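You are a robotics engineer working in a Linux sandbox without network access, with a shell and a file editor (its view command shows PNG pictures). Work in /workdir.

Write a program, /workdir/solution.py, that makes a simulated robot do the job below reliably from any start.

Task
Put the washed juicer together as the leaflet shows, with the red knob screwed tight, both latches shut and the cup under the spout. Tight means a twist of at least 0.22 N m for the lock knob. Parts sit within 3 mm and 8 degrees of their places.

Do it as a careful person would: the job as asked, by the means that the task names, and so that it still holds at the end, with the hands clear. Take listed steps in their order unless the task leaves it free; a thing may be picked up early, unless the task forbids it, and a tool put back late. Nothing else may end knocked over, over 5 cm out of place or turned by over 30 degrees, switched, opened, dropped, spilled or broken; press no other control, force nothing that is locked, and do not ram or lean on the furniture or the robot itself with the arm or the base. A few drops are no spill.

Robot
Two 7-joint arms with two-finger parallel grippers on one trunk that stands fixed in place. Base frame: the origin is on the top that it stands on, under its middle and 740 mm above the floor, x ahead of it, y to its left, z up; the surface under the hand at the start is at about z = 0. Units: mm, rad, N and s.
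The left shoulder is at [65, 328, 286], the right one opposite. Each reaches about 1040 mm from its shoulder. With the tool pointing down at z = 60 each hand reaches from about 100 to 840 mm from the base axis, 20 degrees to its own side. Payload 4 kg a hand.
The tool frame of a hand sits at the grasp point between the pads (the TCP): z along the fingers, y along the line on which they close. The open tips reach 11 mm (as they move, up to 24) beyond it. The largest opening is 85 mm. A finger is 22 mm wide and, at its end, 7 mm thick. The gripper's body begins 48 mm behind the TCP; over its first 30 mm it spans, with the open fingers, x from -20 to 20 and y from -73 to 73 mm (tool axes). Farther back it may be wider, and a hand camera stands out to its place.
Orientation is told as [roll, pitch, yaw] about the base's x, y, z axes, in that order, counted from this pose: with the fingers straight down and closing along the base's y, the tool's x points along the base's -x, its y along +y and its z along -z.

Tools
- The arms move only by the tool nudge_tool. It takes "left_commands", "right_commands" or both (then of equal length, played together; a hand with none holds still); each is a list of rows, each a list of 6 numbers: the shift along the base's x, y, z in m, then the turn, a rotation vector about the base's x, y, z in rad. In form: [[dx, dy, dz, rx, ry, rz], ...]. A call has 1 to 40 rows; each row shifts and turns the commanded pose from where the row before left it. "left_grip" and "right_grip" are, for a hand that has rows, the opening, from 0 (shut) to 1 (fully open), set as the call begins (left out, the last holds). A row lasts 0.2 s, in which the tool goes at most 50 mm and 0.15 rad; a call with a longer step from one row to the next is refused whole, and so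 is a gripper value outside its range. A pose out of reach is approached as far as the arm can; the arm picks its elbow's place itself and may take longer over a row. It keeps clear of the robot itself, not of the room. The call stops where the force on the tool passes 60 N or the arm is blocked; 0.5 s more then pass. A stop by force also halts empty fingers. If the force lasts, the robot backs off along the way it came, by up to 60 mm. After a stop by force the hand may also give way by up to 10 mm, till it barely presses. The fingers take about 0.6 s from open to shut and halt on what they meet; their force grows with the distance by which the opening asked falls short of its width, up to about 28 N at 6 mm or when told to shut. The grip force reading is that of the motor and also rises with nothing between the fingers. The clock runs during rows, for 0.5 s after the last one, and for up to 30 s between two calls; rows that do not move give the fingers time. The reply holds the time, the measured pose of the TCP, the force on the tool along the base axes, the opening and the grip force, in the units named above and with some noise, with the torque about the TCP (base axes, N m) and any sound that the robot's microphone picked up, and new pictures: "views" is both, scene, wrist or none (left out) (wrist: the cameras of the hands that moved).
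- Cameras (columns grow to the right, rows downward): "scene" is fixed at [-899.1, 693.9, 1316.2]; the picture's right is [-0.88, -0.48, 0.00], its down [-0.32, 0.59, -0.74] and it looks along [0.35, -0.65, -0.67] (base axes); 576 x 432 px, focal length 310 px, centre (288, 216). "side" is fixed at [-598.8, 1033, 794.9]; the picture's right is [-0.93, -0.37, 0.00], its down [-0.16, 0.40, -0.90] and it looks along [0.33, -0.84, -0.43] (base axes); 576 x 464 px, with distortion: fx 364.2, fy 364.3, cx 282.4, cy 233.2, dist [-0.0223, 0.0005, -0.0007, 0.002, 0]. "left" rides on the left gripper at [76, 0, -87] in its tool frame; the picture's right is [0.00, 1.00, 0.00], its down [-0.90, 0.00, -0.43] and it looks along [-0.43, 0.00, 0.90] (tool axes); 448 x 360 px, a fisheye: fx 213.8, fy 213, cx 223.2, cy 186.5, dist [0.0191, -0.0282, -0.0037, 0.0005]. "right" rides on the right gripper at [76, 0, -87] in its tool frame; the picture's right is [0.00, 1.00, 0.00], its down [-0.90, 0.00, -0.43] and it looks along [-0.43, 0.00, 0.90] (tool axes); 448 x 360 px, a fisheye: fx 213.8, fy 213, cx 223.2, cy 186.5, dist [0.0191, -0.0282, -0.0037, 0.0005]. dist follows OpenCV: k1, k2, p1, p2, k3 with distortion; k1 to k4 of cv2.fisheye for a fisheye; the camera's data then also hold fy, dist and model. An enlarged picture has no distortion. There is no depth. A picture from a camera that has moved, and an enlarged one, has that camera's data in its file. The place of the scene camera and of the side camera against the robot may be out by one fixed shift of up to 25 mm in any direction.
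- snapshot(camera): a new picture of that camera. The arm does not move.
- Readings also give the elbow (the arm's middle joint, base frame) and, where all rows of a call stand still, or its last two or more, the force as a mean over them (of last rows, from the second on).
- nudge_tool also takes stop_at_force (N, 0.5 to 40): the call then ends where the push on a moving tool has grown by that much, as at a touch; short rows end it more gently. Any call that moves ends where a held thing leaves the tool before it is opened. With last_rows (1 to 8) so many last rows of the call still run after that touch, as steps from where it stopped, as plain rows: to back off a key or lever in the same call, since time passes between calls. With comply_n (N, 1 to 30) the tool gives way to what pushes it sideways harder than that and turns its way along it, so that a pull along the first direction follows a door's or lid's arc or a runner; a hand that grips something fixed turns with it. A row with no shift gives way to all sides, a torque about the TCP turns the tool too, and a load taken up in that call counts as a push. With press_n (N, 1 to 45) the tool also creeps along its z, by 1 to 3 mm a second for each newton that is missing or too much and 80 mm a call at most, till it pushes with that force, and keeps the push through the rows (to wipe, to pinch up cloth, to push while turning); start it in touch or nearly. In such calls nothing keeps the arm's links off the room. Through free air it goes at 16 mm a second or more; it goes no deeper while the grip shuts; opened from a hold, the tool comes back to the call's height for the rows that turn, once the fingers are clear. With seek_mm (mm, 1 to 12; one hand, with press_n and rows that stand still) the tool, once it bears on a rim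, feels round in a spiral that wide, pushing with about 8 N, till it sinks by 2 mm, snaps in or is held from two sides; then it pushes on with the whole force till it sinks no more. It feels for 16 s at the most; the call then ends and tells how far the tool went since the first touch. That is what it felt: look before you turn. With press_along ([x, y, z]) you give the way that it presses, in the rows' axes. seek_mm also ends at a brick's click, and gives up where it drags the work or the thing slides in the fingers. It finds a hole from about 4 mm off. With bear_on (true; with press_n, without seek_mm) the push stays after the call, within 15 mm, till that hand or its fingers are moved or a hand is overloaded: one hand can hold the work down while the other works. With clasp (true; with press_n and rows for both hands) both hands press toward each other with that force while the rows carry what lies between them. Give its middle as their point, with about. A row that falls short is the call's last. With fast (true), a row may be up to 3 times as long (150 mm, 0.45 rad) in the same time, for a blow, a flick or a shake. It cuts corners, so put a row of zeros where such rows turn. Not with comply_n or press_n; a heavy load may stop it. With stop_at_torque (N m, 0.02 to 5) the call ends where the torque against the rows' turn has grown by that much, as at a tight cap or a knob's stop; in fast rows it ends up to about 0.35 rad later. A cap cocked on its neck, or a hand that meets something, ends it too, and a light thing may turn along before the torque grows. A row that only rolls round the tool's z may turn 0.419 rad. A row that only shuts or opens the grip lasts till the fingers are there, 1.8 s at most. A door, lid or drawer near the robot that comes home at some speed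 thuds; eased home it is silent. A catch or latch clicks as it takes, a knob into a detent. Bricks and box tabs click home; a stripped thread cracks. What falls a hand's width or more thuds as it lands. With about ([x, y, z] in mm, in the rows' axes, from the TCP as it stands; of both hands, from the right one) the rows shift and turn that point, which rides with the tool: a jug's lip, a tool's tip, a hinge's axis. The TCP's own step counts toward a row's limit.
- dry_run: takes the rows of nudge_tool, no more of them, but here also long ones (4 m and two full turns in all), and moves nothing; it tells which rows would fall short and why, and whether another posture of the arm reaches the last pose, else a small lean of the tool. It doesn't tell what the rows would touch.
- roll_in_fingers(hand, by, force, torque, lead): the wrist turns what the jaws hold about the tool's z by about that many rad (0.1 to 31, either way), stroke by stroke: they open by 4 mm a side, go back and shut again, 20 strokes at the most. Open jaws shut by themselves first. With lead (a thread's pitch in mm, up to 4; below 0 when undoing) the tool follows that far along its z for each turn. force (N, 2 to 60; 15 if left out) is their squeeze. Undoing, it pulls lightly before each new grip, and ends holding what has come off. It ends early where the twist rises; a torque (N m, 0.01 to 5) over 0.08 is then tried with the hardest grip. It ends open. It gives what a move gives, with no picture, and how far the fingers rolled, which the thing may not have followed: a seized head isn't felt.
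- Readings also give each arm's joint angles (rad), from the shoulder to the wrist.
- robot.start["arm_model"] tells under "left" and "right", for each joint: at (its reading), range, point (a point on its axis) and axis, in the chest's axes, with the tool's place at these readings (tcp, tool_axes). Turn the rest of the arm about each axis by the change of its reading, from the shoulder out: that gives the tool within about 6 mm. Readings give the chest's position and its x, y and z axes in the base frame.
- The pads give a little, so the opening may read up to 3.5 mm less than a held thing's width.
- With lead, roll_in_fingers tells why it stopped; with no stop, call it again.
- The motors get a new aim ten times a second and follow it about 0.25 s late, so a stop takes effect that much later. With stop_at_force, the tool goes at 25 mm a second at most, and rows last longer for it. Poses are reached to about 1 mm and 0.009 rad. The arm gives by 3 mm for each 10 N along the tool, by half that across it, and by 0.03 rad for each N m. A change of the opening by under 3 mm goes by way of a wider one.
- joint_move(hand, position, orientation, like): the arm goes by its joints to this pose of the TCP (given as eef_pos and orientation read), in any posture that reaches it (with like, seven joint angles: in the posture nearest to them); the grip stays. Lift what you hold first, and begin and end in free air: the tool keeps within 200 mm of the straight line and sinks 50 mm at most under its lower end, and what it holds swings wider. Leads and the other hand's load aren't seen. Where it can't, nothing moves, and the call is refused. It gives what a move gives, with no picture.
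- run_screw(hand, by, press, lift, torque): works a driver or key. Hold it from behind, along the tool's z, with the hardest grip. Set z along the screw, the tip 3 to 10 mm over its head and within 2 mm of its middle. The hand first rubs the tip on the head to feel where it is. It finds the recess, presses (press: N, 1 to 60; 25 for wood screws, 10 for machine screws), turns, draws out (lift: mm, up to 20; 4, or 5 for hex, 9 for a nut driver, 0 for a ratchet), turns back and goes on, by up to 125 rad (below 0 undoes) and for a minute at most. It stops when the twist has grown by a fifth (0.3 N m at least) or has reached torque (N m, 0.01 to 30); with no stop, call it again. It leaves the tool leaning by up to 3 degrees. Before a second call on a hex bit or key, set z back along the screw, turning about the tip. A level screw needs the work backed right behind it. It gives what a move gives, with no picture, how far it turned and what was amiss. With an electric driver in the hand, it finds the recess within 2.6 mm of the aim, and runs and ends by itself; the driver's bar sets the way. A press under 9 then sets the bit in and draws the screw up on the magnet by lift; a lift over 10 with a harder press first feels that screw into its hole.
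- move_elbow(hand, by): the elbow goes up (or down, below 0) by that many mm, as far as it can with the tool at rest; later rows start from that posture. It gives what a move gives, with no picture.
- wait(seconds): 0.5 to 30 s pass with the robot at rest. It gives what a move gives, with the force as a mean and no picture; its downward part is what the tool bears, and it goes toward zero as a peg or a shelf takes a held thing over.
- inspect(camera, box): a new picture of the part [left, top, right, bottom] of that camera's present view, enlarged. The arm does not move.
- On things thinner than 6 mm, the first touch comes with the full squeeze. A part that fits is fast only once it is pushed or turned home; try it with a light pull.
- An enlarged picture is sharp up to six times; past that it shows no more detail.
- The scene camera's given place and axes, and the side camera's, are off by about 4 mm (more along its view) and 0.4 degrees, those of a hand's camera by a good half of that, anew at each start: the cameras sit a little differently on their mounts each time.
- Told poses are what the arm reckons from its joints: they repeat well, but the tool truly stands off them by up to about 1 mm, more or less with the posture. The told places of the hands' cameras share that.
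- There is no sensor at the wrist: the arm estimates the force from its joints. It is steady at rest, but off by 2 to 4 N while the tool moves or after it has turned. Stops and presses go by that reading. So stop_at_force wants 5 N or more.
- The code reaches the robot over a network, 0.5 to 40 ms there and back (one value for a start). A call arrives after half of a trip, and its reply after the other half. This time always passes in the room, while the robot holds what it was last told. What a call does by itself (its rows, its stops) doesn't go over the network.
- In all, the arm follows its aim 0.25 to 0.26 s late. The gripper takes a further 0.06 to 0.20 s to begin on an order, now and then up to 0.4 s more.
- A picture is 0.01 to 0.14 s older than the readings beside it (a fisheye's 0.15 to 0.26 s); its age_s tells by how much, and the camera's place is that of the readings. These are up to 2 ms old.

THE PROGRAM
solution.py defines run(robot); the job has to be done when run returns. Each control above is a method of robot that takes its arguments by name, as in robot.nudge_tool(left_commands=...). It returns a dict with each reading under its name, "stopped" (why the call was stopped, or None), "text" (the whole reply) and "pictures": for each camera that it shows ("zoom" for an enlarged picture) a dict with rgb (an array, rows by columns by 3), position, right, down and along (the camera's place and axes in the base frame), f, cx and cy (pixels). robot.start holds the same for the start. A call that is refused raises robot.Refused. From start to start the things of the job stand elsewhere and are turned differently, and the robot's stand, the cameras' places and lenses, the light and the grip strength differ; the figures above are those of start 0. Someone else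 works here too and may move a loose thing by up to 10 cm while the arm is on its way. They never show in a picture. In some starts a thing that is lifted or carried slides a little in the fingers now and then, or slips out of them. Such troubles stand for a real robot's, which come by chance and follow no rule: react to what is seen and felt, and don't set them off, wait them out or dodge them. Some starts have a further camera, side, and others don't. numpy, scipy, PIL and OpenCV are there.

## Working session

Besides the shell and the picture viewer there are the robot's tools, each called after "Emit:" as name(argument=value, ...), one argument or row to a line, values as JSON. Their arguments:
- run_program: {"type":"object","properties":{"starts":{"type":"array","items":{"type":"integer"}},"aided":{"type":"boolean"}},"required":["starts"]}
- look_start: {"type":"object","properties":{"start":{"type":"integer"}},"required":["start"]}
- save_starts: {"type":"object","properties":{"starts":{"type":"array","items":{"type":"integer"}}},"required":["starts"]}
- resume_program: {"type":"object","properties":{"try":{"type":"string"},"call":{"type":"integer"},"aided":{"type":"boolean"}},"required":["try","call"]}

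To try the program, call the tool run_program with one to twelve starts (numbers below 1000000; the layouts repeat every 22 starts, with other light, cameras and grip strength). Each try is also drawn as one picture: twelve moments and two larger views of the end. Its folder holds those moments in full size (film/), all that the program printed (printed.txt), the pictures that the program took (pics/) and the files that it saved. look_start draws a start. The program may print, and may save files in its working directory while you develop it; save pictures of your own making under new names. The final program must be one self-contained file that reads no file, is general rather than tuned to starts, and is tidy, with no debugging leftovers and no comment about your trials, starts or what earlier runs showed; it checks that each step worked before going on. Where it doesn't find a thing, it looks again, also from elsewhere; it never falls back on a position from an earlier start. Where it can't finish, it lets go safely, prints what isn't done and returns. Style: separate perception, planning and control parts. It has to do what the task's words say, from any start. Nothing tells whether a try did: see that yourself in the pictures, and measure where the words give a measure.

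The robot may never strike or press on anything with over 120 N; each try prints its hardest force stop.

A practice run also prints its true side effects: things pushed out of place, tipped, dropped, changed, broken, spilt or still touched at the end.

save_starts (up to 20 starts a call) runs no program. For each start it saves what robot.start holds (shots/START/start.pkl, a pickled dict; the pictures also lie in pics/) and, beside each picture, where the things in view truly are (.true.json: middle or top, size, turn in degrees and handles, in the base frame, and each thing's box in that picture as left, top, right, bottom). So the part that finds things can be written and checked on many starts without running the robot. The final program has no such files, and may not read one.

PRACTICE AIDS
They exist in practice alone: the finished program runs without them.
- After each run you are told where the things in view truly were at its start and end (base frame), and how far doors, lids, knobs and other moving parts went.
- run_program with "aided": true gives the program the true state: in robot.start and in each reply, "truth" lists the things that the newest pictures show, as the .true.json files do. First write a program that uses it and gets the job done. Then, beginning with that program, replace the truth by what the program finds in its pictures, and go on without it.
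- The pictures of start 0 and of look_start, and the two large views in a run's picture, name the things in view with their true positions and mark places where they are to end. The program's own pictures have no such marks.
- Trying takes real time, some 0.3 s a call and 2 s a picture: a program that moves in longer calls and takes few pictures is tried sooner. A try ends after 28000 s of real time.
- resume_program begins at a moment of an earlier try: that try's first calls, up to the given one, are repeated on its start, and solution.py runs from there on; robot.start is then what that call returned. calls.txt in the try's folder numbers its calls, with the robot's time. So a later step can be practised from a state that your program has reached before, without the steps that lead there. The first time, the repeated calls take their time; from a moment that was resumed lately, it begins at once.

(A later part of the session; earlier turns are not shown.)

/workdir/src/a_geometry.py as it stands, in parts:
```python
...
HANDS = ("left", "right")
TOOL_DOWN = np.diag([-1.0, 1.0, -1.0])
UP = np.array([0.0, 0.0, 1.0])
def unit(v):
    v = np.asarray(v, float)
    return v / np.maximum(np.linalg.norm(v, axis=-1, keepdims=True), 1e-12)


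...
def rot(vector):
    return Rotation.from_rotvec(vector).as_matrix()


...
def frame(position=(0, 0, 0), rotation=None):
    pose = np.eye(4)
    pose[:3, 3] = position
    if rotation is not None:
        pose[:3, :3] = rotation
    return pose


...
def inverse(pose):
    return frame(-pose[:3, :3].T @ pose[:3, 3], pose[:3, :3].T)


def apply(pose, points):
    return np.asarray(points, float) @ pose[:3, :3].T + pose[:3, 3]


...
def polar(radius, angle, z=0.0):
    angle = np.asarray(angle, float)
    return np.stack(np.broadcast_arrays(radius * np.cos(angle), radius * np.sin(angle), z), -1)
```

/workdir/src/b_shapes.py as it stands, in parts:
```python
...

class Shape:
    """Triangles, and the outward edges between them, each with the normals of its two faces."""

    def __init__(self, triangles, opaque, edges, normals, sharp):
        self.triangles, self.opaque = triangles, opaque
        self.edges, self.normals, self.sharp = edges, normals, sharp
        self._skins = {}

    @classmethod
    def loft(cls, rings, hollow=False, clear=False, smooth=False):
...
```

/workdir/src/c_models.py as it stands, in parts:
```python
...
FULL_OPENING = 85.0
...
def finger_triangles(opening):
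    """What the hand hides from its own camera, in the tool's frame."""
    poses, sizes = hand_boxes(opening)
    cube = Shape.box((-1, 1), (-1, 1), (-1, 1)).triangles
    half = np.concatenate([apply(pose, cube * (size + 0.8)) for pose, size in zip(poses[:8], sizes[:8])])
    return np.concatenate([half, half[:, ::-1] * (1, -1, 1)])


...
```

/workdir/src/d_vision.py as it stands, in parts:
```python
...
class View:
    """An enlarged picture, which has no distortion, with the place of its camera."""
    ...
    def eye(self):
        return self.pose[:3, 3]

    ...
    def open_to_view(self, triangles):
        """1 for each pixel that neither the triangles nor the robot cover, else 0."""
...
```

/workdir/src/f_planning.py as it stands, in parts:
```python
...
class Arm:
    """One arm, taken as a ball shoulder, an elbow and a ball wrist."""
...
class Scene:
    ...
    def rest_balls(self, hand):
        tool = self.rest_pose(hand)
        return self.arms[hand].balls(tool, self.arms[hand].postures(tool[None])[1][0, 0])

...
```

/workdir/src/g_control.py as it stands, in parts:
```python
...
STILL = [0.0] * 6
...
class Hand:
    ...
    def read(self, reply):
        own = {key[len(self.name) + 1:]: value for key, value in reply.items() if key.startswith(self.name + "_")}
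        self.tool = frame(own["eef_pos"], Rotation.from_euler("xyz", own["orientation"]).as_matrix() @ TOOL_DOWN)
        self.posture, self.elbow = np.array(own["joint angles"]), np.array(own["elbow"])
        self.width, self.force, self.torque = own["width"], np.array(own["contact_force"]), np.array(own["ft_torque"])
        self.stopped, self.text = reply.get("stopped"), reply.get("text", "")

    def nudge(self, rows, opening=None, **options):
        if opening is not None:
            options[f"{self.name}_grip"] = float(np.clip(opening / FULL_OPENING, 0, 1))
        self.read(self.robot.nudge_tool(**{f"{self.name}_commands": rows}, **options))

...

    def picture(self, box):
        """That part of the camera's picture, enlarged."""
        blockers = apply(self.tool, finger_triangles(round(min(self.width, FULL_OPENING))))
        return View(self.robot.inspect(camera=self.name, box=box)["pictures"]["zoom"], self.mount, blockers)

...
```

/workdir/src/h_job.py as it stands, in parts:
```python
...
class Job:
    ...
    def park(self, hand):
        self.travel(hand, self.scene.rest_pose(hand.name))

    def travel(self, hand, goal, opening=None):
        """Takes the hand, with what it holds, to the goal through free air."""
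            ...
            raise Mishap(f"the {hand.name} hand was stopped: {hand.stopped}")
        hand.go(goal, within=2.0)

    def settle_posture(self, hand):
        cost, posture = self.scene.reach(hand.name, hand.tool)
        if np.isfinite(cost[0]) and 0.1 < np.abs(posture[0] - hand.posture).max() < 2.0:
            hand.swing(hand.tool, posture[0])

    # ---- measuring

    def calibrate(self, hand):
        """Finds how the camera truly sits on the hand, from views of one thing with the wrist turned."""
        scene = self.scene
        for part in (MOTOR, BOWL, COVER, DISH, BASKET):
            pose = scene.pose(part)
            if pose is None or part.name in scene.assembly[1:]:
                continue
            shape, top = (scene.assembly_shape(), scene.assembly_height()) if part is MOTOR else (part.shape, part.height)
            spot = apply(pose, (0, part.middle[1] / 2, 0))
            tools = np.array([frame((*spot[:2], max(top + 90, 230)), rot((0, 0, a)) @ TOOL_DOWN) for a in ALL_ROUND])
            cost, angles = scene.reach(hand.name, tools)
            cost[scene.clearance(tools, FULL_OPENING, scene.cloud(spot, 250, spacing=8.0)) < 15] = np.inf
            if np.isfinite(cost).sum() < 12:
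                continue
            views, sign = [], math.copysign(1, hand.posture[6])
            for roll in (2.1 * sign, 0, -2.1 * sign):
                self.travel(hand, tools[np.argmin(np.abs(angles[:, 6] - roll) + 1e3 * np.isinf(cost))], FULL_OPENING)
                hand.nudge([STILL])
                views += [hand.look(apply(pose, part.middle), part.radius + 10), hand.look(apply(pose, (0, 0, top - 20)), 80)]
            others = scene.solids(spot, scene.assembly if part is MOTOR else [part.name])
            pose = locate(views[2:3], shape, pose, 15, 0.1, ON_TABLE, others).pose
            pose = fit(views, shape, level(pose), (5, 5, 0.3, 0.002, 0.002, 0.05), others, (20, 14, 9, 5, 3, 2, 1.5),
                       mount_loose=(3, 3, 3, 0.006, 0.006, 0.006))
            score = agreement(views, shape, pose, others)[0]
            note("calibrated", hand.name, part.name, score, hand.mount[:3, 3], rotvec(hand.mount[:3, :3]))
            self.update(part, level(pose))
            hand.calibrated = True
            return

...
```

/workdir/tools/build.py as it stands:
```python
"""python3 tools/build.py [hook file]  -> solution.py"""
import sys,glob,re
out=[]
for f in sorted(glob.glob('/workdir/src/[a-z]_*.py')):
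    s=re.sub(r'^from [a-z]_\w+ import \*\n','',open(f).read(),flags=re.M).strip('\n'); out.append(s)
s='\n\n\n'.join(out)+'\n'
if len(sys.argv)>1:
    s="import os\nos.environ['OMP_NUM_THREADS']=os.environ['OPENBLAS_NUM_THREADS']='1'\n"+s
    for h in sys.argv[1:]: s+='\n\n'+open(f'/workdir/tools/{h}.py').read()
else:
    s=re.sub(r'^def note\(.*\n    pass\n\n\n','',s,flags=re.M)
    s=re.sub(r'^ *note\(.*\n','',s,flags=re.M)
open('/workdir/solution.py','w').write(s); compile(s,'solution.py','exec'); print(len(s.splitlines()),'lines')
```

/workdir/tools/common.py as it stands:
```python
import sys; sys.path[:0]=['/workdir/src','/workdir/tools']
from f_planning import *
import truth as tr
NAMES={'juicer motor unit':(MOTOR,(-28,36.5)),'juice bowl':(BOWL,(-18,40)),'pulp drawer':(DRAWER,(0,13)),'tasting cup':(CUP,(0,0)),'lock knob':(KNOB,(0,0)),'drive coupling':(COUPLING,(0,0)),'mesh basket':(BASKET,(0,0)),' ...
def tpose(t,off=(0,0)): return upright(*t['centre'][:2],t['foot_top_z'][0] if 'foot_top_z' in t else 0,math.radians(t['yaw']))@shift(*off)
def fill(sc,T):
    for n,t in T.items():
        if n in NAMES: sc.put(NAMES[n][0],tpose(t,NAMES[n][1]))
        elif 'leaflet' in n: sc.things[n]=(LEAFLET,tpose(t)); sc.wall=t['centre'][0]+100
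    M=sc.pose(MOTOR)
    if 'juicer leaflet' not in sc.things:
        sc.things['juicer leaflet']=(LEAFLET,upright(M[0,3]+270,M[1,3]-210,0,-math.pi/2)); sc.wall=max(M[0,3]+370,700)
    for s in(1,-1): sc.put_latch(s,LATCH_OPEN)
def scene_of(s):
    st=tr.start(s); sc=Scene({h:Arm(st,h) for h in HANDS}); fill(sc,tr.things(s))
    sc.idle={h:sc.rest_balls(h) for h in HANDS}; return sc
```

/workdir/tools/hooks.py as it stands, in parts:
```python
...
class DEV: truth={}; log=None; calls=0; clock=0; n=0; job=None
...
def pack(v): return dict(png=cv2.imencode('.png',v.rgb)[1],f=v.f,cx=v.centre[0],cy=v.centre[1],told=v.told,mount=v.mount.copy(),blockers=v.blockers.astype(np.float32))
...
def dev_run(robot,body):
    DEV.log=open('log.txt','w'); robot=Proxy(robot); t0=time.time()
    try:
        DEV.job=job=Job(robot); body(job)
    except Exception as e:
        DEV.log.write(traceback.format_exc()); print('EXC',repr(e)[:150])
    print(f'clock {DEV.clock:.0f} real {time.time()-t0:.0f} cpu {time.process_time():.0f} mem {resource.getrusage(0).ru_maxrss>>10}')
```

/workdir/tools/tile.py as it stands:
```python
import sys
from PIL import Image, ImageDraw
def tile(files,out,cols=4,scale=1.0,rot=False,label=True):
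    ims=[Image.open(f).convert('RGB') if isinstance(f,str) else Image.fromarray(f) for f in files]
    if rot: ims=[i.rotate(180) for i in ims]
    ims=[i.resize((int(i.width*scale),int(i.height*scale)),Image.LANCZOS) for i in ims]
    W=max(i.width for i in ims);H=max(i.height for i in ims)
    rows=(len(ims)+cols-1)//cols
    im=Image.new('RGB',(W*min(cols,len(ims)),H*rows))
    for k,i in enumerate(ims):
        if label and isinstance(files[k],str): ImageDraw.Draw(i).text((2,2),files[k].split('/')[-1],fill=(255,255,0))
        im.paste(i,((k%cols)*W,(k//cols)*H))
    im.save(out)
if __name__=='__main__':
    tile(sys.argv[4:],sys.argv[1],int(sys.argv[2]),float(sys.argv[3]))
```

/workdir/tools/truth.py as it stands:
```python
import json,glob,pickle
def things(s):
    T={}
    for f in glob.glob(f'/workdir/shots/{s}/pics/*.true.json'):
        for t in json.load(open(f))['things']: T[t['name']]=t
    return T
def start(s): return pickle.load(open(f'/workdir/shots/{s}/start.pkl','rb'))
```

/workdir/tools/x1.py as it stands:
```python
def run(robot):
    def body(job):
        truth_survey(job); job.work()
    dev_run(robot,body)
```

```bash
cd /workdir && python3 - <<'E'
import re
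p='src/h_job.py'; s=open(p).read()
s=s.replace('''    # ---- measuring
''','''    # ---- measuring

    def look(self, hand, point, radius):
        """Hand.look, with both arms counted as hiding what lies behind them."""
        view = hand.look(point, radius)
        if view is not None:
            balls = [self.scene.arms[name].balls(h.tool, h.elbow)[:11 if h is hand else None] for name, h in self.hands.items()]
            view.blockers = np.concatenate([view.blockers, ball_triangles(np.concatenate(balls))])
        return view

    def scan(self, hand, spots):
        """Views of the table from above each of the spots."""
        views = []
        for spot in spots:
            self.travel(hand, frame((*spot, 400), rot((0, 0, math.pi / 2)) @ TOOL_DOWN), FULL_OPENING)
            hand.nudge([STILL])
            views += [self.look(hand, (spot[0] + ahead, spot[1] - 45, 0), 225) for ahead in (-215, 190)]
        return views
''')
open(p,'w').write(s)
p='src/b_shapes.py'; s=open(p).read()
s=s.replace('''class Shape:
''','''def ball_triangles(balls):
    """A rough skin over balls, which are rows of x, y, z and radius."""
    rim = polar(1, np.arange(5) * math.pi / 2)
    upper = np.array([(a, b, UP) for a, b in zip(rim, rim[1:])])
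    faces = 1.45 * np.concatenate([upper, upper[:, ::-1] * (1, 1, -1)])
    return (balls[:, None, None, :3] + faces * balls[:, None, None, 3:]).reshape(-1, 3, 3)


class Shape:
''')
open(p,'w').write(s)
open('tools/x2.py','w').write('''def run(robot):
    def body(job):
        sc=job.scene; V=[]
        for n,h in job.hands.items(): sc.idle[n]=sc.arms[n].balls(h.tool,h.elbow)
        for n,h in job.hands.items():
            job.park(h); sc.idle[n]=sc.rest_balls(n)
        for n,ys in (('left',(730,480,230)),('right',(-770,-520,-270,-20))):
            h=job.hands[n]; V+=[dict(pack(v),hand=n) for v in job.scan(h,[(330,y) for y in ys])]
            if n=='left': job.park(h)
        pickle.dump(dict(views=V,truth=DEV.truth),open('survey.pkl','wb'))
    dev_run(robot,body)
''')
E
python3 tools/build.py hooks x2; cat tools/d9.py | head -8
```

```text
1810 lines
from dims import *
import pickle,glob
G,mounts=pickle.load(open('/tmp/G7.pkl','rb'))
def unpack(d): 
    v=View(dict(rgb=cv2.imdecode(d['png'],1),f=d['f'],cx=d['cx'],cy=d['cy'],position=d['told'][:3,3],right=d['told'][:3,0],down=d['told'][:3,1],along=d['told'][:3,2]),d['mount'],d['blockers']); return v
sh=pickle.load(open('/workdir/runs/007_start21/shots.pkl','rb')); ss=sh[12:15]; t=ss[0]['truth']['tasting cup']
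gs=[dict(name='cup',pose=upright(*t['centre'][:2],0,0),views=[View(s) for s in ss],mount='a')]; M={'a':frame([2.8,-1.14,-2.3],rot(np.radians([.28,.06,.02])))}
for r,ns in(('011_start14',(11,12)),('011_start19',(10,11))):
```

Emit:
run_program(
  starts=[22,23,24,25,26,27,28,29,30,31,32],
  aided=true,
)

```text
start 22: the program ran to its end; ended at 42 s after 42 calls; force stops 0; side effects: none; picture: runs/012_start22/film.png
truly, at the start (base frame, mm): juicer motor unit middle [361.0, -184.0, 72.0], turned -89.0 degrees; pulp drawer middle [43.0, -518.0, 39.0], turned 139.0 degrees; juice bowl middle [404.0, -468.0, 23.0], turned -166.0 degrees; seal collar middle [138.0, 223.0, 8.0], turned -45.0 degrees; drive coupling middle [207.0, -19.0, 8.0], turned 67.0 degrees; mesh basket middle [594.0, -23.0, 19.0], turned 125.0 degrees; juicer cover middle [479.0, 240.0, 40.0], turned -73.0 degrees; feed dish middle [334.0, 30.0, 15.0], turned -94.0 degrees; food pusher middle [274.0, 183.0, 43.0], turned -34.0 degrees; spout tip middle [122.0, 119.0, 13.0], turned -122.0 degrees; tasting cup middle [174.0, -304.0, 40.0], turned -82.0 degrees; lock knob middle [509.0, -174.0, 11.0], turned -86.0 degrees; left lid latch middle [328.0, -40.0, 106.0], turned to 30.0 degrees (shut 0.0, open 30.0); right lid latch middle [331.0, -273.0, 106.0], turned to 30.0 degrees (shut 0.0, open 30.0); cane trough middle [500.0, 450.0, 12.0], turned -90.0 degrees; cane trough middle [395.0, 450.0, 12.0], turned -90.0 degrees
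truly, at the end (base frame, mm): juicer motor unit middle [361.0, -184.0, 72.0], turned -89.0 degrees; pulp drawer middle [43.0, -518.0, 39.0], turned 139.0 degrees; juice bowl middle [404.0, -468.0, 23.0], turned -166.0 degrees; seal collar middle [138.0, 223.0, 8.0], turned -45.0 degrees; drive coupling middle [207.0, -19.0, 8.0], turned 67.0 degrees; mesh basket middle [594.0, -23.0, 19.0], turned 125.0 degrees; juicer cover middle [479.0, 240.0, 40.0], turned -73.0 degrees; feed dish middle [334.0, 30.0, 15.0], turned -94.0 degrees; food pusher middle [274.0, 183.0, 43.0], turned -34.0 degrees; spout tip middle [122.0, 119.0, 13.0], turned -122.0 degrees; tasting cup middle [174.0, -304.0, 40.0], turned -82.0 degrees; lock knob middle [509.0, -174.0, 11.0], turned -86.0 degrees; left lid latch middle [328.0, -40.0, 106.0], turned to 30.0 degrees (shut 0.0, open 30.0); thumb nut middle [195.0, 653.0, 8.0], turned -90.0 degrees; thumb nut middle [195.0, 597.0, 8.0], turned -90.0 degrees; bridge bar middle [195.0, 743.0, 8.0], turned 0.0 degrees
truly, parts that move: left lid latch turns from 0 (shut) to 30 (open) degrees: 30 at the start, 30 to 30 on the way, 30 at the end; right lid latch turns from 0 (shut) to 30 (open) degrees: 30 at the start, 30 to 30 on the way, 30 at the end
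clock 42 real 65 cpu 3 mem 122

start 23: the program ran to its end; ended at 44 s after 42 calls; force stops 0; side effects: none; picture: runs/012_start23/film.png
truly, at the start (base frame, mm): juicer motor unit middle [357.0, -219.0, 72.0], turned 91.0 degrees; pulp drawer middle [-35.0, -448.0, 39.0], turned 18.0 degrees; juice bowl middle [362.0, -471.0, 23.0], turned -94.0 degrees; seal collar middle [183.0, 50.0, 8.0], turned -134.0 degrees; drive coupling middle [144.0, -153.0, 8.0], turned -87.0 degrees; mesh basket middle [516.0, -22.0, 19.0], turned 100.0 degrees; juicer cover middle [387.0, 194.0, 40.0], turned -91.0 degrees; feed dish middle [312.0, 34.0, 15.0], turned -97.0 degrees; food pusher middle [50.0, 214.0, 43.0], turned 162.0 degrees; spout tip middle [172.0, -44.0, 13.0], turned -26.0 degrees; tasting cup middle [155.0, -435.0, 40.0], turned -41.0 degrees; lock knob middle [79.0, -516.0, 11.0], turned 24.0 degrees; left lid latch middle [391.0, -363.0, 106.0], turned to 30.0 degrees (shut 0.0, open 30.0); right lid latch middle [387.0, -130.0, 106.0], turned to 30.0 degrees (shut 0.0, open 30.0); juicer leaflet middle [597.0, -400.0, 133.0], turned -90.0 degrees
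truly, at the end (base frame, mm): juicer motor unit middle [357.0, -219.0, 72.0], turned 91.0 degrees; pulp drawer middle [-35.0, -448.0, 39.0], turned 18.0 degrees; juice bowl middle [362.0, -471.0, 23.0], turned -94.0 degrees; seal collar middle [183.0, 50.0, 8.0], turned -134.0 degrees; drive coupling middle [144.0, -153.0, 8.0], turned -87.0 degrees; mesh basket middle [516.0, -22.0, 19.0], turned 100.0 degrees; juicer cover middle [387.0, 194.0, 40.0], turned -91.0 degrees; feed dish middle [312.0, 34.0, 15.0], turned -97.0 degrees; food pusher middle [50.0, 214.0, 43.0], turned 162.0 degrees; spout tip middle [172.0, -44.0, 13.0], turned -26.0 degrees; tasting cup middle [155.0, -435.0, 40.0], turned -41.0 degrees; lock knob middle [79.0, -516.0, 11.0], turned 24.0 degrees; right lid latch middle [387.0, -130.0, 106.0], turned to 30.0 degrees (shut 0.0, open 30.0); bridge bar middle [145.0, 693.0, 8.0], turned 0.0 degrees; thumb nut middle [145.0, 603.0, 8.0], turned -90.0 degrees; thumb nut middle [145.0, 547.0, 8.0], turned -90.0 degrees
truly, parts that move: left lid latch turns from 0 (shut) to 30 (open) degrees: 30 at the start, 30 to 30 on the way, 30 at the end; right lid latch turns from 0 (shut) to 30 (open) degrees: 30 at the start, 30 to 30 on the way, 30 at the end
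clock 43 real 61 cpu 3 mem 122

start 24: the program ran to its end; ended at 43 s after 42 calls; force stops 0; side effects: none; picture: runs/012_start24/film.png
truly, at the start (base frame, mm): juicer motor unit middle [366.0, -289.0, 72.0], turned -90.0 degrees; pulp drawer middle [165.0, -444.0, 39.0], turned -2.0 degrees; juice bowl middle [384.0, -592.0, 23.0], turned -88.0 degrees; seal collar middle [129.0, -2.0, 8.0], turned -176.0 degrees; drive coupling middle [185.0, -115.0, 8.0], turned 37.0 degrees; mesh basket middle [565.0, -118.0, 19.0], turned 10.0 degrees; juicer cover middle [438.0, 118.0, 40.0], turned -93.0 degrees; feed dish middle [394.0, -58.0, 15.0], turned -85.0 degrees; food pusher middle [128.0, 225.0, 43.0], turned -155.0 degrees; spout tip middle [285.0, -88.0, 13.0], turned 139.0 degrees; tasting cup middle [196.0, -303.0, 40.0], turned 74.0 degrees; lock knob middle [434.0, -439.0, 11.0], turned 63.0 degrees; right lid latch middle [334.0, -377.0, 106.0], turned to 30.0 degrees (shut 0.0, open 30.0); left lid latch middle [334.0, -144.0, 106.0], turned to 30.0 degrees (shut 0.0, open 30.0); juicer leaflet middle [647.0, -450.0, 133.0], turned -90.0 degrees
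truly, at the end (base frame, mm): juicer motor unit middle [366.0, -289.0, 72.0], turned -90.0 degrees; pulp drawer middle [165.0, -444.0, 39.0], turned -2.0 degrees; juice bowl middle [384.0, -592.0, 23.0], turned -88.0 degrees; seal collar middle [129.0, -2.0, 8.0], turned -176.0 degrees; drive coupling middle [185.0, -115.0, 8.0], turned 37.0 degrees; mesh basket middle [565.0, -118.0, 19.0], turned 10.0 degrees; juicer cover middle [438.0, 118.0, 40.0], turned -93.0 degrees; feed dish middle [394.0, -58.0, 15.0], turned -85.0 degrees; food pusher middle [128.0, 225.0, 43.0], turned -155.0 degrees; spout tip middle [285.0, -88.0, 13.0], turned 139.0 degrees; tasting cup middle [196.0, -303.0, 40.0], turned 74.0 degrees; lock knob middle [434.0, -439.0, 11.0], turned 63.0 degrees; left lid latch middle [334.0, -144.0, 106.0], turned to 30.0 degrees (shut 0.0, open 30.0); bridge bar middle [195.0, 643.0, 8.0], turned 0.0 degrees; thumb nut middle [195.0, 553.0, 8.0], turned -90.0 degrees; bridge bar middle [195.0, 765.0, 8.0], turned 0.0 degrees
truly, parts that move: right lid latch turns from 0 (shut) to 30 (open) degrees: 30 at the start, 30 to 30 on the way, 30 at the end; left lid latch turns from 0 (shut) to 30 (open) degrees: 30 at the start, 30 to 30 on the way, 30 at the end
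clock 43 real 67 cpu 3 mem 122

start 25: the program ran to its end; ended at 42 s after 42 calls; force stops 0; side effects: none; picture: runs/012_start25/film.png
truly, at the start (base frame, mm): juicer motor unit middle [410.0, -242.0, 72.0], turned 89.0 degrees; pulp drawer middle [69.0, -459.0, 39.0], turned 172.0 degrees; juice bowl middle [420.0, -633.0, 23.0], turned -179.0 degrees; seal collar middle [177.0, -114.0, 8.0], turned 124.0 degrees; drive coupling middle [308.0, 136.0, 8.0], turned 23.0 degrees; mesh basket middle [470.0, -55.0, 19.0], turned -90.0 degrees; juicer cover middle [492.0, 113.0, 40.0], turned 96.0 degrees; feed dish middle [325.0, -55.0, 15.0], turned -90.0 degrees; food pusher middle [143.0, 123.0, 43.0], turned -71.0 degrees; spout tip middle [119.0, 36.0, 13.0], turned -159.0 degrees; tasting cup middle [186.0, -513.0, 40.0], turned 43.0 degrees; lock knob middle [344.0, -440.0, 11.0], turned 128.0 degrees; left lid latch middle [439.0, -387.0, 106.0], turned to 30.0 degrees (shut 0.0, open 30.0); right lid latch middle [444.0, -154.0, 106.0], turned to 30.0 degrees (shut 0.0, open 30.0); cane trough middle [500.0, 350.0, 12.0], turned -90.0 degrees; cane trough middle [395.0, 350.0, 12.0], turned -90.0 degrees
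truly, at the end (base frame, mm): juicer motor unit middle [410.0, -242.0, 72.0], turned 89.0 degrees; pulp drawer middle [69.0, -459.0, 39.0], turned 172.0 degrees; juice bowl middle [420.0, -633.0, 23.0], turned -179.0 degrees; seal collar middle [177.0, -114.0, 8.0], turned 124.0 degrees; drive coupling middle [308.0, 136.0, 8.0], turned 23.0 degrees; mesh basket middle [470.0, -55.0, 19.0], turned -90.0 degrees; juicer cover middle [492.0, 113.0, 40.0], turned 96.0 degrees; feed dish middle [325.0, -55.0, 15.0], turned -90.0 degrees; food pusher middle [143.0, 123.0, 43.0], turned -71.0 degrees; spout tip middle [119.0, 36.0, 13.0], turned -159.0 degrees; tasting cup middle [186.0, -513.0, 40.0], turned 43.0 degrees; lock knob middle [344.0, -440.0, 11.0], turned 128.0 degrees; right lid latch middle [444.0, -154.0, 106.0], turned to 30.0 degrees (shut 0.0, open 30.0); bridge bar middle [195.0, 643.0, 8.0], turned 0.0 degrees; thumb nut middle [195.0, 553.0, 8.0], turned -90.0 degrees; bridge bar middle [195.0, 765.0, 8.0], turned 0.0 degrees
truly, parts that move: left lid latch turns from 0 (shut) to 30 (open) degrees: 30 at the start, 30 to 30 on the way, 30 at the end; right lid latch turns from 0 (shut) to 30 (open) degrees: 30 at the start, 30 to 30 on the way, 30 at the end
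clock 42 real 61 cpu 3 mem 123

start 26: the program ran to its end; ended at 42 s after 42 calls; force stops 0; side effects: none; picture: runs/012_start26/film.png
truly, at the start (base frame, mm): juicer motor unit middle [352.0, -297.0, 72.0], turned -84.0 degrees; pulp drawer middle [134.0, -463.0, 39.0], turned -177.0 degrees; juice bowl middle [329.0, -593.0, 23.0], turned -173.0 degrees; seal collar middle [161.0, -34.0, 8.0], turned -137.0 degrees; drive coupling middle [124.0, 52.0, 8.0], turned -64.0 degrees; mesh basket middle [546.0, -72.0, 19.0], turned 92.0 degrees; juicer cover middle [454.0, 242.0, 40.0], turned -82.0 degrees; feed dish middle [350.0, -77.0, 15.0], turned -113.0 degrees; food pusher middle [196.0, 276.0, 43.0], turned -41.0 degrees; spout tip middle [289.0, 31.0, 13.0], turned -102.0 degrees; tasting cup middle [148.0, -204.0, 40.0], turned 36.0 degrees; lock knob middle [141.0, -368.0, 11.0], turned 11.0 degrees; right lid latch middle [329.0, -389.0, 106.0], turned to 30.0 degrees (shut 0.0, open 30.0); left lid latch middle [306.0, -157.0, 106.0], turned to 30.0 degrees (shut 0.0, open 30.0); juicer leaflet middle [606.0, -457.0, 133.0], turned -94.0 degrees
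truly, at the end (base frame, mm): juicer motor unit middle [352.0, -297.0, 72.0], turned -84.0 degrees; pulp drawer middle [134.0, -463.0, 39.0], turned -177.0 degrees; juice bowl middle [329.0, -593.0, 23.0], turned -173.0 degrees; seal collar middle [161.0, -34.0, 8.0], turned -137.0 degrees; drive coupling middle [124.0, 52.0, 8.0], turned -64.0 degrees; mesh basket middle [546.0, -72.0, 19.0], turned 92.0 degrees; juicer cover middle [454.0, 242.0, 40.0], turned -82.0 degrees; feed dish middle [350.0, -77.0, 15.0], turned -113.0 degrees; food pusher middle [196.0, 276.0, 43.0], turned -41.0 degrees; spout tip middle [289.0, 31.0, 13.0], turned -102.0 degrees; tasting cup middle [148.0, -204.0, 40.0], turned 36.0 degrees; lock knob middle [141.0, -368.0, 11.0], turned 11.0 degrees; left lid latch middle [306.0, -157.0, 106.0], turned to 30.0 degrees (shut 0.0, open 30.0); thumb nut middle [195.0, 653.0, 8.0], turned -90.0 degrees; thumb nut middle [195.0, 597.0, 8.0], turned -90.0 degrees; bridge bar middle [195.0, 743.0, 8.0], turned 0.0 degrees
truly, parts that move: right lid latch turns from 0 (shut) to 30 (open) degrees: 30 at the start, 30 to 30 on the way, 30 at the end; left lid latch turns from 0 (shut) to 30 (open) degrees: 30 at the start, 30 to 30 on the way, 30 at the end
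clock 42 real 64 cpu 3 mem 122

start 27: the program ran to its end; ended at 42 s after 42 calls; force stops 0; side effects: none; picture: runs/012_start27/film.png
truly, at the start (base frame, mm): juicer motor unit middle [368.0, 3.0, 72.0], turned 6.0 degrees; pulp drawer middle [145.0, -55.0, 39.0], turned 56.0 degrees; juice bowl middle [386.0, -294.0, 23.0], turned 171.0 degrees; seal collar middle [229.0, 500.0, 8.0], turned 11.0 degrees; drive coupling middle [135.0, 65.0, 8.0], turned 25.0 degrees; mesh basket middle [619.0, 150.0, 19.0], turned 101.0 degrees; juicer cover middle [462.0, 435.0, 40.0], turned -75.0 degrees; feed dish middle [314.0, 233.0, 15.0], turned -54.0 degrees; food pusher middle [243.0, 360.0, 43.0], turned 7.0 degrees; spout tip middle [92.0, 240.0, 13.0], turned -94.0 degrees; tasting cup middle [190.0, -390.0, 40.0], turned -165.0 degrees; lock knob middle [101.0, -202.0, 11.0], turned 172.0 degrees; right lid latch middle [459.0, -20.0, 106.0], turned to 30.0 degrees (shut 0.0, open 30.0); left lid latch middle [227.0, -43.0, 106.0], turned to 30.0 degrees (shut 0.0, open 30.0); cane trough middle [395.0, 650.0, 12.0], turned -90.0 degrees; cane trough middle [500.0, 650.0, 12.0], turned -90.0 degrees
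truly, at the end (base frame, mm): juicer motor unit middle [368.0, 3.0, 72.0], turned 6.0 degrees; pulp drawer middle [145.0, -55.0, 39.0], turned 56.0 degrees; juice bowl middle [386.0, -294.0, 23.0], turned 171.0 degrees; seal collar middle [229.0, 500.0, 8.0], turned 11.0 degrees; drive coupling middle [135.0, 65.0, 8.0], turned 25.0 degrees; mesh basket middle [619.0, 150.0, 19.0], turned 101.0 degrees; juicer cover middle [462.0, 435.0, 40.0], turned -75.0 degrees; feed dish middle [314.0, 233.0, 15.0], turned -54.0 degrees; food pusher middle [243.0, 360.0, 43.0], turned 7.0 degrees; spout tip middle [92.0, 240.0, 13.0], turned -94.0 degrees; tasting cup middle [190.0, -390.0, 40.0], turned -165.0 degrees; lock knob middle [101.0, -202.0, 11.0], turned 172.0 degrees; left lid latch middle [227.0, -43.0, 106.0], turned to 30.0 degrees (shut 0.0, open 30.0); right lid latch middle [459.0, -20.0, 106.0], turned to 30.0 degrees (shut 0.0, open 30.0); thumb nut middle [195.0, 685.0, 8.0], turned -90.0 degrees; crank middle [250.0, 594.0, 13.0], turned -90.0 degrees
truly, parts that move: right lid latch turns from 0 (shut) to 30 (open) degrees: 30 at the start, 30 to 30 on the way, 30 at the end; left lid latch turns from 0 (shut) to 30 (open) degrees: 30 at the start, 30 to 30 on the way, 30 at the end
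clock 42 real 65 cpu 3 mem 122

start 28: the program ran to its end; ended at 34 s after 41 calls; force stops 0; side effects: none; picture: runs/012_start28/film.png
truly, at the start (base frame, mm): juicer motor unit middle [365.0, -400.0, 72.0], turned -91.0 degrees; pulp drawer middle [91.0, -643.0, 39.0], turned -155.0 degrees; juice bowl middle [336.0, -677.0, 23.0], turned 75.0 degrees; seal collar middle [224.0, -165.0, 8.0], turned 110.0 degrees; drive coupling middle [164.0, -266.0, 8.0], turned 98.0 degrees; mesh basket middle [576.0, -136.0, 19.0], turned 67.0 degrees; juicer cover middle [387.0, 46.0, 40.0], turned 88.0 degrees; feed dish middle [366.0, -173.0, 15.0], turned 129.0 degrees; food pusher middle [151.0, 61.0, 43.0], turned 1.0 degrees; spout tip middle [529.0, -294.0, 13.0], turned -10.0 degrees; tasting cup middle [107.0, -442.0, 40.0], turned -52.0 degrees; lock knob middle [195.0, -420.0, 11.0], turned -5.0 degrees; right lid latch middle [331.0, -488.0, 106.0], turned to 30.0 degrees (shut 0.0, open 30.0); left lid latch middle [337.0, -255.0, 106.0], turned to 30.0 degrees (shut 0.0, open 30.0); juicer leaflet middle [632.0, -605.0, 133.0], turned -89.0 degrees
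truly, at the end (base frame, mm): juicer motor unit middle [365.0, -400.0, 72.0], turned -91.0 degrees; pulp drawer middle [91.0, -643.0, 39.0], turned -155.0 degrees; juice bowl middle [336.0, -677.0, 23.0], turned 75.0 degrees; seal collar middle [224.0, -165.0, 8.0], turned 110.0 degrees; drive coupling middle [164.0, -266.0, 8.0], turned 98.0 degrees; mesh basket middle [576.0, -136.0, 19.0], turned 67.0 degrees; juicer cover middle [387.0, 46.0, 40.0], turned 88.0 degrees; feed dish middle [366.0, -173.0, 15.0], turned 129.0 degrees; food pusher middle [151.0, 61.0, 43.0], turned 1.0 degrees; spout tip middle [529.0, -294.0, 13.0], turned -10.0 degrees; tasting cup middle [107.0, -442.0, 40.0], turned -52.0 degrees; lock knob middle [195.0, -420.0, 11.0], turned -5.0 degrees; bridge bar middle [195.0, 665.0, 8.0], turned 0.0 degrees; left lid latch middle [337.0, -255.0, 106.0], turned to 30.0 degrees (shut 0.0, open 30.0); bridge bar middle [195.0, 543.0, 8.0], turned 0.0 degrees; thumb nut middle [195.0, 453.0, 8.0], turned -90.0 degrees
truly, parts that move: right lid latch turns from 0 (shut) to 30 (open) degrees: 30 at the start, 30 to 30 on the way, 30 at the end; left lid latch turns from 0 (shut) to 30 (open) degrees: 30 at the start, 30 to 30 on the way, 30 at the end
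clock 34 real 56 cpu 3 mem 123

start 29: the program ran to its end; ended at 41 s after 42 calls; force stops 0; side effects: none; picture: runs/012_start29/film.png
truly, at the start (base frame, mm): juicer motor unit middle [413.0, -193.0, 72.0], turned 177.0 degrees; pulp drawer middle [115.0, -500.0, 39.0], turned 166.0 degrees; juice bowl middle [395.0, -519.0, 23.0], turned 125.0 degrees; seal collar middle [219.0, 168.0, 8.0], turned -109.0 degrees; drive coupling middle [115.0, -17.0, 8.0], turned -28.0 degrees; mesh basket middle [572.0, 11.0, 19.0], turned -81.0 degrees; juicer cover middle [503.0, 218.0, 40.0], turned -97.0 degrees; feed dish middle [329.0, 25.0, 15.0], turned -26.0 degrees; food pusher middle [314.0, 187.0, 43.0], turned -174.0 degrees; spout tip middle [195.0, -99.0, 13.0], turned 171.0 degrees; tasting cup middle [223.0, -282.0, 40.0], turned -133.0 degrees; lock knob middle [146.0, -350.0, 11.0], turned 156.0 degrees; right lid latch middle [326.0, -156.0, 106.0], turned to 30.0 degrees (shut 0.0, open 30.0); left lid latch middle [559.0, -170.0, 106.0], turned to 30.0 degrees (shut 0.0, open 30.0); juicer leaflet middle [649.0, -382.0, 133.0], turned -90.0 degrees
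truly, at the end (base frame, mm): juicer motor unit middle [413.0, -193.0, 72.0], turned 177.0 degrees; pulp drawer middle [115.0, -500.0, 39.0], turned 166.0 degrees; juice bowl middle [395.0, -519.0, 23.0], turned 125.0 degrees; seal collar middle [219.0, 168.0, 8.0], turned -109.0 degrees; drive coupling middle [115.0, -17.0, 8.0], turned -28.0 degrees; mesh basket middle [572.0, 11.0, 19.0], turned -81.0 degrees; juicer cover middle [503.0, 218.0, 40.0], turned -97.0 degrees; feed dish middle [329.0, 25.0, 15.0], turned -26.0 degrees; food pusher middle [314.0, 187.0, 43.0], turned -174.0 degrees; spout tip middle [195.0, -99.0, 13.0], turned 171.0 degrees; tasting cup middle [223.0, -282.0, 40.0], turned -133.0 degrees; lock knob middle [146.0, -350.0, 11.0], turned 156.0 degrees; right lid latch middle [326.0, -156.0, 106.0], turned to 30.0 degrees (shut 0.0, open 30.0); thumb nut middle [195.0, 653.0, 8.0], turned -90.0 degrees; thumb nut middle [195.0, 597.0, 8.0], turned -90.0 degrees; bridge bar middle [195.0, 743.0, 8.0], turned 0.0 degrees
truly, parts that move: right lid latch turns from 0 (shut) to 30 (open) degrees: 30 at the start, 30 to 30 on the way, 30 at the end; left lid latch turns from 0 (shut) to 30 (open) degrees: 30 at the start, 30 to 30 on the way, 30 at the end
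clock 41 real 65 cpu 3 mem 125

start 30: the program ran to its end; ended at 35 s after 41 calls; force stops 0; side effects: none; picture: runs/012_start30/film.png
truly, at the start (base frame, mm): juicer motor unit middle [375.0, -307.0, 72.0], turned -92.0 degrees; pulp drawer middle [229.0, -526.0, 39.0], turned 15.0 degrees; juice bowl middle [416.0, -632.0, 23.0], turned 166.0 degrees; seal collar middle [160.0, -271.0, 8.0], turned 144.0 degrees; drive coupling middle [364.0, -141.0, 8.0], turned 0.0 degrees; mesh basket middle [637.0, -108.0, 19.0], turned 176.0 degrees; juicer cover middle [416.0, 128.0, 40.0], turned -81.0 degrees; feed dish middle [380.0, -47.0, 15.0], turned 178.0 degrees; food pusher middle [173.0, -130.0, 43.0], turned 100.0 degrees; spout tip middle [277.0, -22.0, 13.0], turned 133.0 degrees; tasting cup middle [198.0, -391.0, 40.0], turned 11.0 degrees; lock knob middle [123.0, -469.0, 11.0], turned -73.0 degrees; right lid latch middle [340.0, -394.0, 106.0], turned to 30.0 degrees (shut 0.0, open 30.0); left lid latch middle [349.0, -161.0, 106.0], turned to 30.0 degrees (shut 0.0, open 30.0); juicer leaflet middle [647.0, -450.0, 133.0], turned -90.0 degrees
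truly, at the end (base frame, mm): juicer motor unit middle [375.0, -307.0, 72.0], turned -92.0 degrees; pulp drawer middle [229.0, -526.0, 39.0], turned 15.0 degrees; juice bowl middle [416.0, -632.0, 23.0], turned 166.0 degrees; seal collar middle [160.0, -271.0, 8.0], turned 144.0 degrees; drive coupling middle [364.0, -141.0, 8.0], turned 0.0 degrees; mesh basket middle [637.0, -108.0, 19.0], turned 176.0 degrees; juicer cover middle [416.0, 128.0, 40.0], turned -81.0 degrees; feed dish middle [380.0, -47.0, 15.0], turned 178.0 degrees; food pusher middle [173.0, -130.0, 43.0], turned 100.0 degrees; spout tip middle [277.0, -22.0, 13.0], turned 133.0 degrees; tasting cup middle [198.0, -391.0, 40.0], turned 11.0 degrees; lock knob middle [123.0, -469.0, 11.0], turned -73.0 degrees; left lid latch middle [349.0, -161.0, 106.0], turned to 30.0 degrees (shut 0.0, open 30.0); bridge bar middle [195.0, 643.0, 8.0], turned 0.0 degrees; thumb nut middle [195.0, 553.0, 8.0], turned -90.0 degrees; bridge bar middle [195.0, 765.0, 8.0], turned 0.0 degrees
truly, parts that move: right lid latch turns from 0 (shut) to 30 (open) degrees: 30 at the start, 30 to 30 on the way, 30 at the end; left lid latch turns from 0 (shut) to 30 (open) degrees: 30 at the start, 30 to 30 on the way, 30 at the end
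clock 34 real 58 cpu 3 mem 122

start 31: the program ran to its end; ended at 41 s after 42 calls; force stops 0; side effects: none; picture: runs/012_start31/film.png
truly, at the start (base frame, mm): juicer motor unit middle [315.0, -179.0, 72.0], turned -93.0 degrees; pulp drawer middle [142.0, -426.0, 39.0], turned -179.0 degrees; juice bowl middle [344.0, -582.0, 23.0], turned 175.0 degrees; seal collar middle [304.0, 48.0, 8.0], turned 155.0 degrees; drive coupling middle [190.0, 46.0, 8.0], turned -155.0 degrees; mesh basket middle [453.0, 17.0, 19.0], turned 177.0 degrees; juicer cover middle [396.0, 193.0, 40.0], turned -90.0 degrees; feed dish middle [52.0, -175.0, 15.0], turned 100.0 degrees; food pusher middle [133.0, 208.0, 43.0], turned -179.0 degrees; spout tip middle [210.0, 128.0, 13.0], turned 109.0 degrees; tasting cup middle [89.0, -558.0, 40.0], turned 78.0 degrees; lock knob middle [170.0, -517.0, 11.0], turned 24.0 degrees; left lid latch middle [290.0, -33.0, 106.0], turned to 30.0 degrees (shut 0.0, open 30.0); right lid latch middle [280.0, -266.0, 106.0], turned to 30.0 degrees (shut 0.0, open 30.0); cane trough middle [450.0, 400.0, 12.0], turned -90.0 degrees; cane trough middle [345.0, 400.0, 12.0], turned -90.0 degrees
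truly, at the end (base frame, mm): juicer motor unit middle [315.0, -179.0, 72.0], turned -93.0 degrees; pulp drawer middle [142.0, -426.0, 39.0], turned -179.0 degrees; juice bowl middle [344.0, -582.0, 23.0], turned 175.0 degrees; seal collar middle [304.0, 48.0, 8.0], turned 155.0 degrees; drive coupling middle [190.0, 46.0, 8.0], turned -155.0 degrees; mesh basket middle [453.0, 17.0, 19.0], turned 177.0 degrees; juicer cover middle [396.0, 193.0, 40.0], turned -90.0 degrees; feed dish middle [52.0, -175.0, 15.0], turned 100.0 degrees; food pusher middle [133.0, 208.0, 43.0], turned -179.0 degrees; spout tip middle [210.0, 128.0, 13.0], turned 109.0 degrees; tasting cup middle [89.0, -558.0, 40.0], turned 78.0 degrees; left lid latch middle [290.0, -33.0, 106.0], turned to 30.0 degrees (shut 0.0, open 30.0); bridge bar middle [145.0, 693.0, 8.0], turned 0.0 degrees; thumb nut middle [145.0, 603.0, 8.0], turned -90.0 degrees; right lid latch middle [280.0, -266.0, 106.0], turned to 30.0 degrees (shut 0.0, open 30.0); thumb nut middle [145.0, 547.0, 8.0], turned -90.0 degrees
truly, parts that move: left lid latch turns from 0 (shut) to 30 (open) degrees: 30 at the start, 30 to 30 on the way, 30 at the end; right lid latch turns from 0 (shut) to 30 (open) degrees: 30 at the start, 30 to 30 on the way, 30 at the end
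clock 41 real 66 cpu 3 mem 123

start 32: the program ran to its end; ended at 36 s after 41 calls; force stops 0; side effects: none; picture: runs/012_start32/film.png
truly, at the start (base frame, mm): juicer motor unit middle [344.0, -202.0, 72.0], turned -91.0 degrees; pulp drawer middle [96.0, -491.0, 39.0], turned -26.0 degrees; juice bowl middle [408.0, -581.0, 23.0], turned -86.0 degrees; seal collar middle [198.0, 190.0, 8.0], turned 179.0 degrees; drive coupling middle [152.0, -253.0, 8.0], turned -103.0 degrees; mesh basket middle [614.0, 38.0, 19.0], turned 7.0 degrees; juicer cover middle [433.0, 205.0, 40.0], turned -86.0 degrees; feed dish middle [274.0, 19.0, 15.0], turned -81.0 degrees; food pusher middle [13.0, 96.0, 43.0], turned 172.0 degrees; spout tip middle [161.0, -378.0, 13.0], turned -140.0 degrees; tasting cup middle [142.0, -88.0, 40.0], turned -131.0 degrees; lock knob middle [276.0, -394.0, 11.0], turned 44.0 degrees; juicer leaflet middle [650.0, -303.0, 133.0], turned -90.0 degrees; right lid latch middle [312.0, -290.0, 106.0], turned to 30.0 degrees (shut 0.0, open 30.0); left lid latch middle [314.0, -57.0, 106.0], turned to 30.0 degrees (shut 0.0, open 30.0)
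truly, at the end (base frame, mm): juicer motor unit middle [344.0, -202.0, 72.0], turned -91.0 degrees; pulp drawer middle [96.0, -491.0, 39.0], turned -26.0 degrees; juice bowl middle [408.0, -581.0, 23.0], turned -86.0 degrees; seal collar middle [198.0, 190.0, 8.0], turned 179.0 degrees; drive coupling middle [152.0, -253.0, 8.0], turned -103.0 degrees; mesh basket middle [614.0, 38.0, 19.0], turned 7.0 degrees; juicer cover middle [433.0, 205.0, 40.0], turned -86.0 degrees; feed dish middle [274.0, 19.0, 15.0], turned -81.0 degrees; food pusher middle [13.0, 96.0, 43.0], turned 172.0 degrees; spout tip middle [161.0, -378.0, 13.0], turned -140.0 degrees; tasting cup middle [142.0, -88.0, 40.0], turned -131.0 degrees; lock knob middle [276.0, -394.0, 11.0], turned 44.0 degrees; left lid latch middle [314.0, -57.0, 106.0], turned to 30.0 degrees (shut 0.0, open 30.0); thumb nut middle [195.0, 653.0, 8.0], turned -90.0 degrees; thumb nut middle [195.0, 597.0, 8.0], turned -90.0 degrees; bridge bar middle [195.0, 743.0, 8.0], turned 0.0 degrees
truly, parts that move: right lid latch turns from 0 (shut) to 30 (open) degrees: 30 at the start, 30 to 30 on the way, 30 at the end; left lid latch turns from 0 (shut) to 30 (open) degrees: 30 at the start, 30 to 30 on the way, 30 at the end
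clock 36 real 53 cpu 3 mem 122
```

```bash
cd /workdir/tools && grep -hv "^      \." ../runs/012_start*/log.txt | cut -c1-200 | sort | uniq -c | head; cat > sv.py <<'E'
from common import *
import pickle,time,glob,sys
from tile import tile
cv2.setNumThreads(1); np.set_printoptions(precision=2,suppress=True,linewidth=200)
def unpack(d):
    return View(dict(rgb=cv2.imdecode(d['png'],1),f=d['f'],cx=d['cx'],cy=d['cy'],position=d['told'][:3,3],right=d['told'][:3,0],down=d['told'][:3,1],along=d['told'][:3,2]),d['mount'],d['blockers'])
def load(s):
    D=pickle.load(open(sorted(glob.glob(f'/workdir/runs/*_start{s}/survey.pkl'))[-1],'rb')); st=tr.start(s%22)
    return [unpack(d) for d in D['views']],{h:Arm(st,h) for h in HANDS},{**tr.things(s%22),**D['truth']}
if __name__=='__main__':
    V,_,T=load(int(sys.argv[1])); print([round(v.f) for v in V])
    tile([(v.rgb*(0.6+0.4*v.open_to_view(np.zeros((0,3,3)))[...,None])).astype(np.uint8) for v in V[0::2]+V[1::2]],'/workdir/view/a.png',7,0.62)
E
python3 sv.py 25
```

```text
[202, 202, 202, 203, 203, 202, 202, 203, 202, 202, 203, 203, 202, 202]
```

View /workdir/view/a.png

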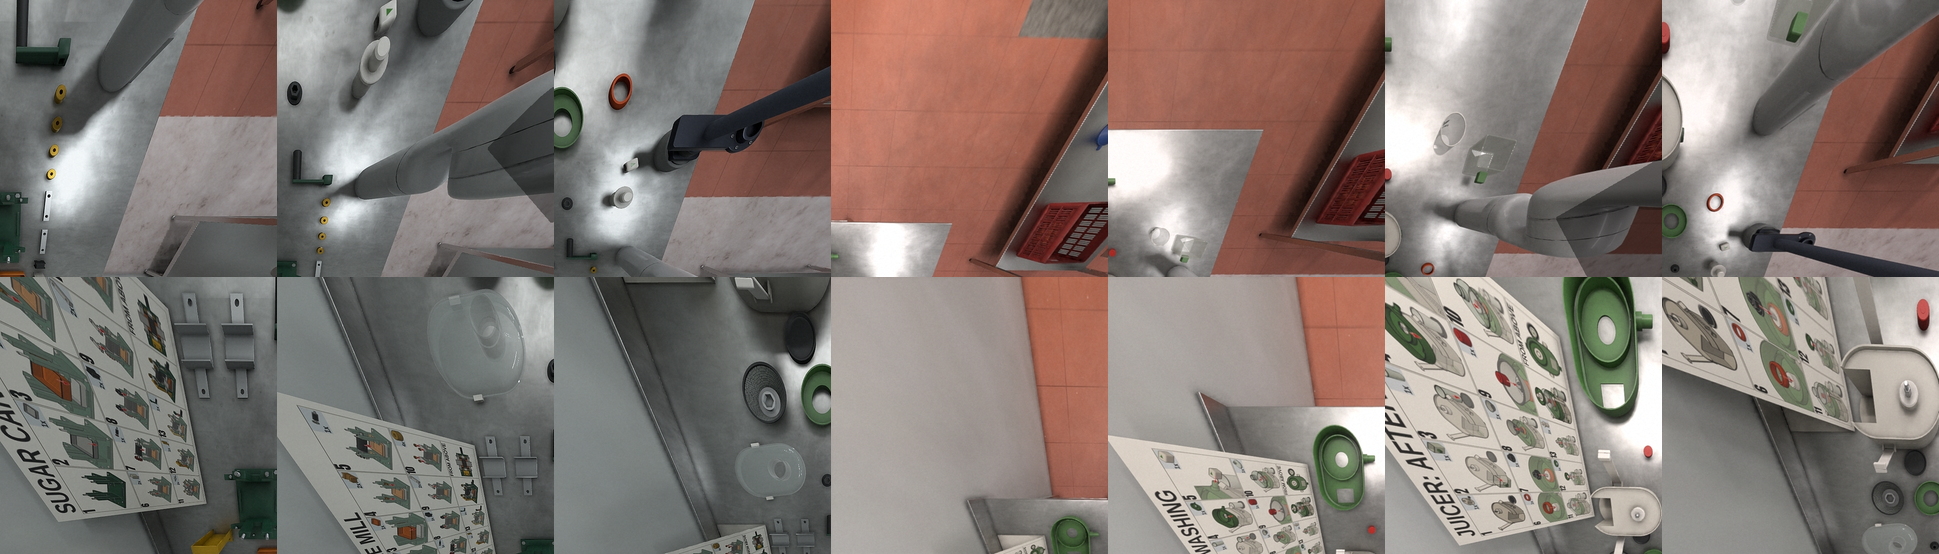

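```bash
cd /workdir && python3 - <<'E'
p='src/g_control.py'; s=open(p).read()
i=s.index('    def picture(self, box):')
s=s[:i]+'''    def picture(self, middle, half):
        """An enlarged view of the square about `middle`, both given as tangents from the camera's axis."""
        along = np.linspace(-half, half, 9)
        sides = middle + np.array([[(-half, t) for t in along], [(t, -half) for t in along],
                                   [(half, t) for t in along], [(t, half) for t in along]])
        off_axis = np.arctan(np.linalg.norm(sides, axis=-1, keepdims=True))
        bent = off_axis * np.polyval([*self.lens["dist"][::-1], 1], off_axis ** 2)
        pixels = unit(sides) * bent * (self.lens["f"], self.lens["fy"]) + (self.lens["cx"], self.lens["cy"])
        size = np.array(self.lens["rgb"].shape[1::-1])
        low = np.clip((pixels[0, :, 0].max(), pixels[1, :, 1].max()), 4, size - 28)
        high = np.clip((pixels[2, :, 0].min(), pixels[3, :, 1].min()), low + 24, size - 4)
        reply = self.robot.inspect(camera=self.name, box=np.r_[low, high].round().astype(int).tolist())
        fingers = apply(self.tool, finger_triangles(round(min(self.width, FULL_OPENING))))
        return View(reply["pictures"]["zoom"], self.mount, fingers)

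    def look(self, points, margin):
        """An enlarged view of the points and of all within `margin` of them."""
        local = apply(inverse(self.tool @ self.camera @ self.mount), np.reshape(points, (-1, 3)))
        local = (local[:, None] + margin * np.vstack([np.eye(3), -np.eye(3)])).reshape(-1, 3)
        tangents = np.clip(local[:, :2] / np.maximum(local[:, 2:], 20), (-1.3, -1.15), (1.3, 0.9))
        return self.picture((tangents.min(0) + tangents.max(0)) / 2, max(np.ptp(tangents, axis=0).max() / 2, 0.1))
'''
open(p,'w').write(s)
p='src/h_job.py'; s=open(p).read()
i=s.index('    def look(self, hand'); j=s.index('    def calibrate')
s=s[:i]+'''    def past_arms(self, hand, view):
        """The view, with both arms counted as hiding what lies behind them."""
        balls = [self.scene.arms[name].balls(h.tool, h.elbow)[:11 if h is hand else None] for name, h in self.hands.items()]
        view.blockers = np.concatenate([view.blockers, ball_triangles(np.concatenate(balls))])
        return view

    def look(self, hand, points, margin):
        return self.past_arms(hand, hand.look(points, margin))

    def scan(self, hand, spots):
        """Views of the table from above each of the spots."""
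        views = []
        for spot in spots:
            self.travel(hand, frame((*spot, 400), rot((0, 0, math.pi / 2)) @ TOOL_DOWN), FULL_OPENING)
            hand.nudge([STILL])
            views += [self.past_arms(hand, hand.picture((aside, -0.44), 0.56)) for aside in (0.5, -0.48)]
        return views

'''+s[j:]
open(p,'w').write(s)
s=open('tools/x2.py').read().replace("(330,y)","(310,y)").replace("(-770,-520,-270,-20)","(-740,-500,-260,-20)").replace("(730,480,230)","(700,460,220)"); open('tools/x2.py','w').write(s)
E
python3 tools/build.py hooks x2
```

```text
1816 lines
```

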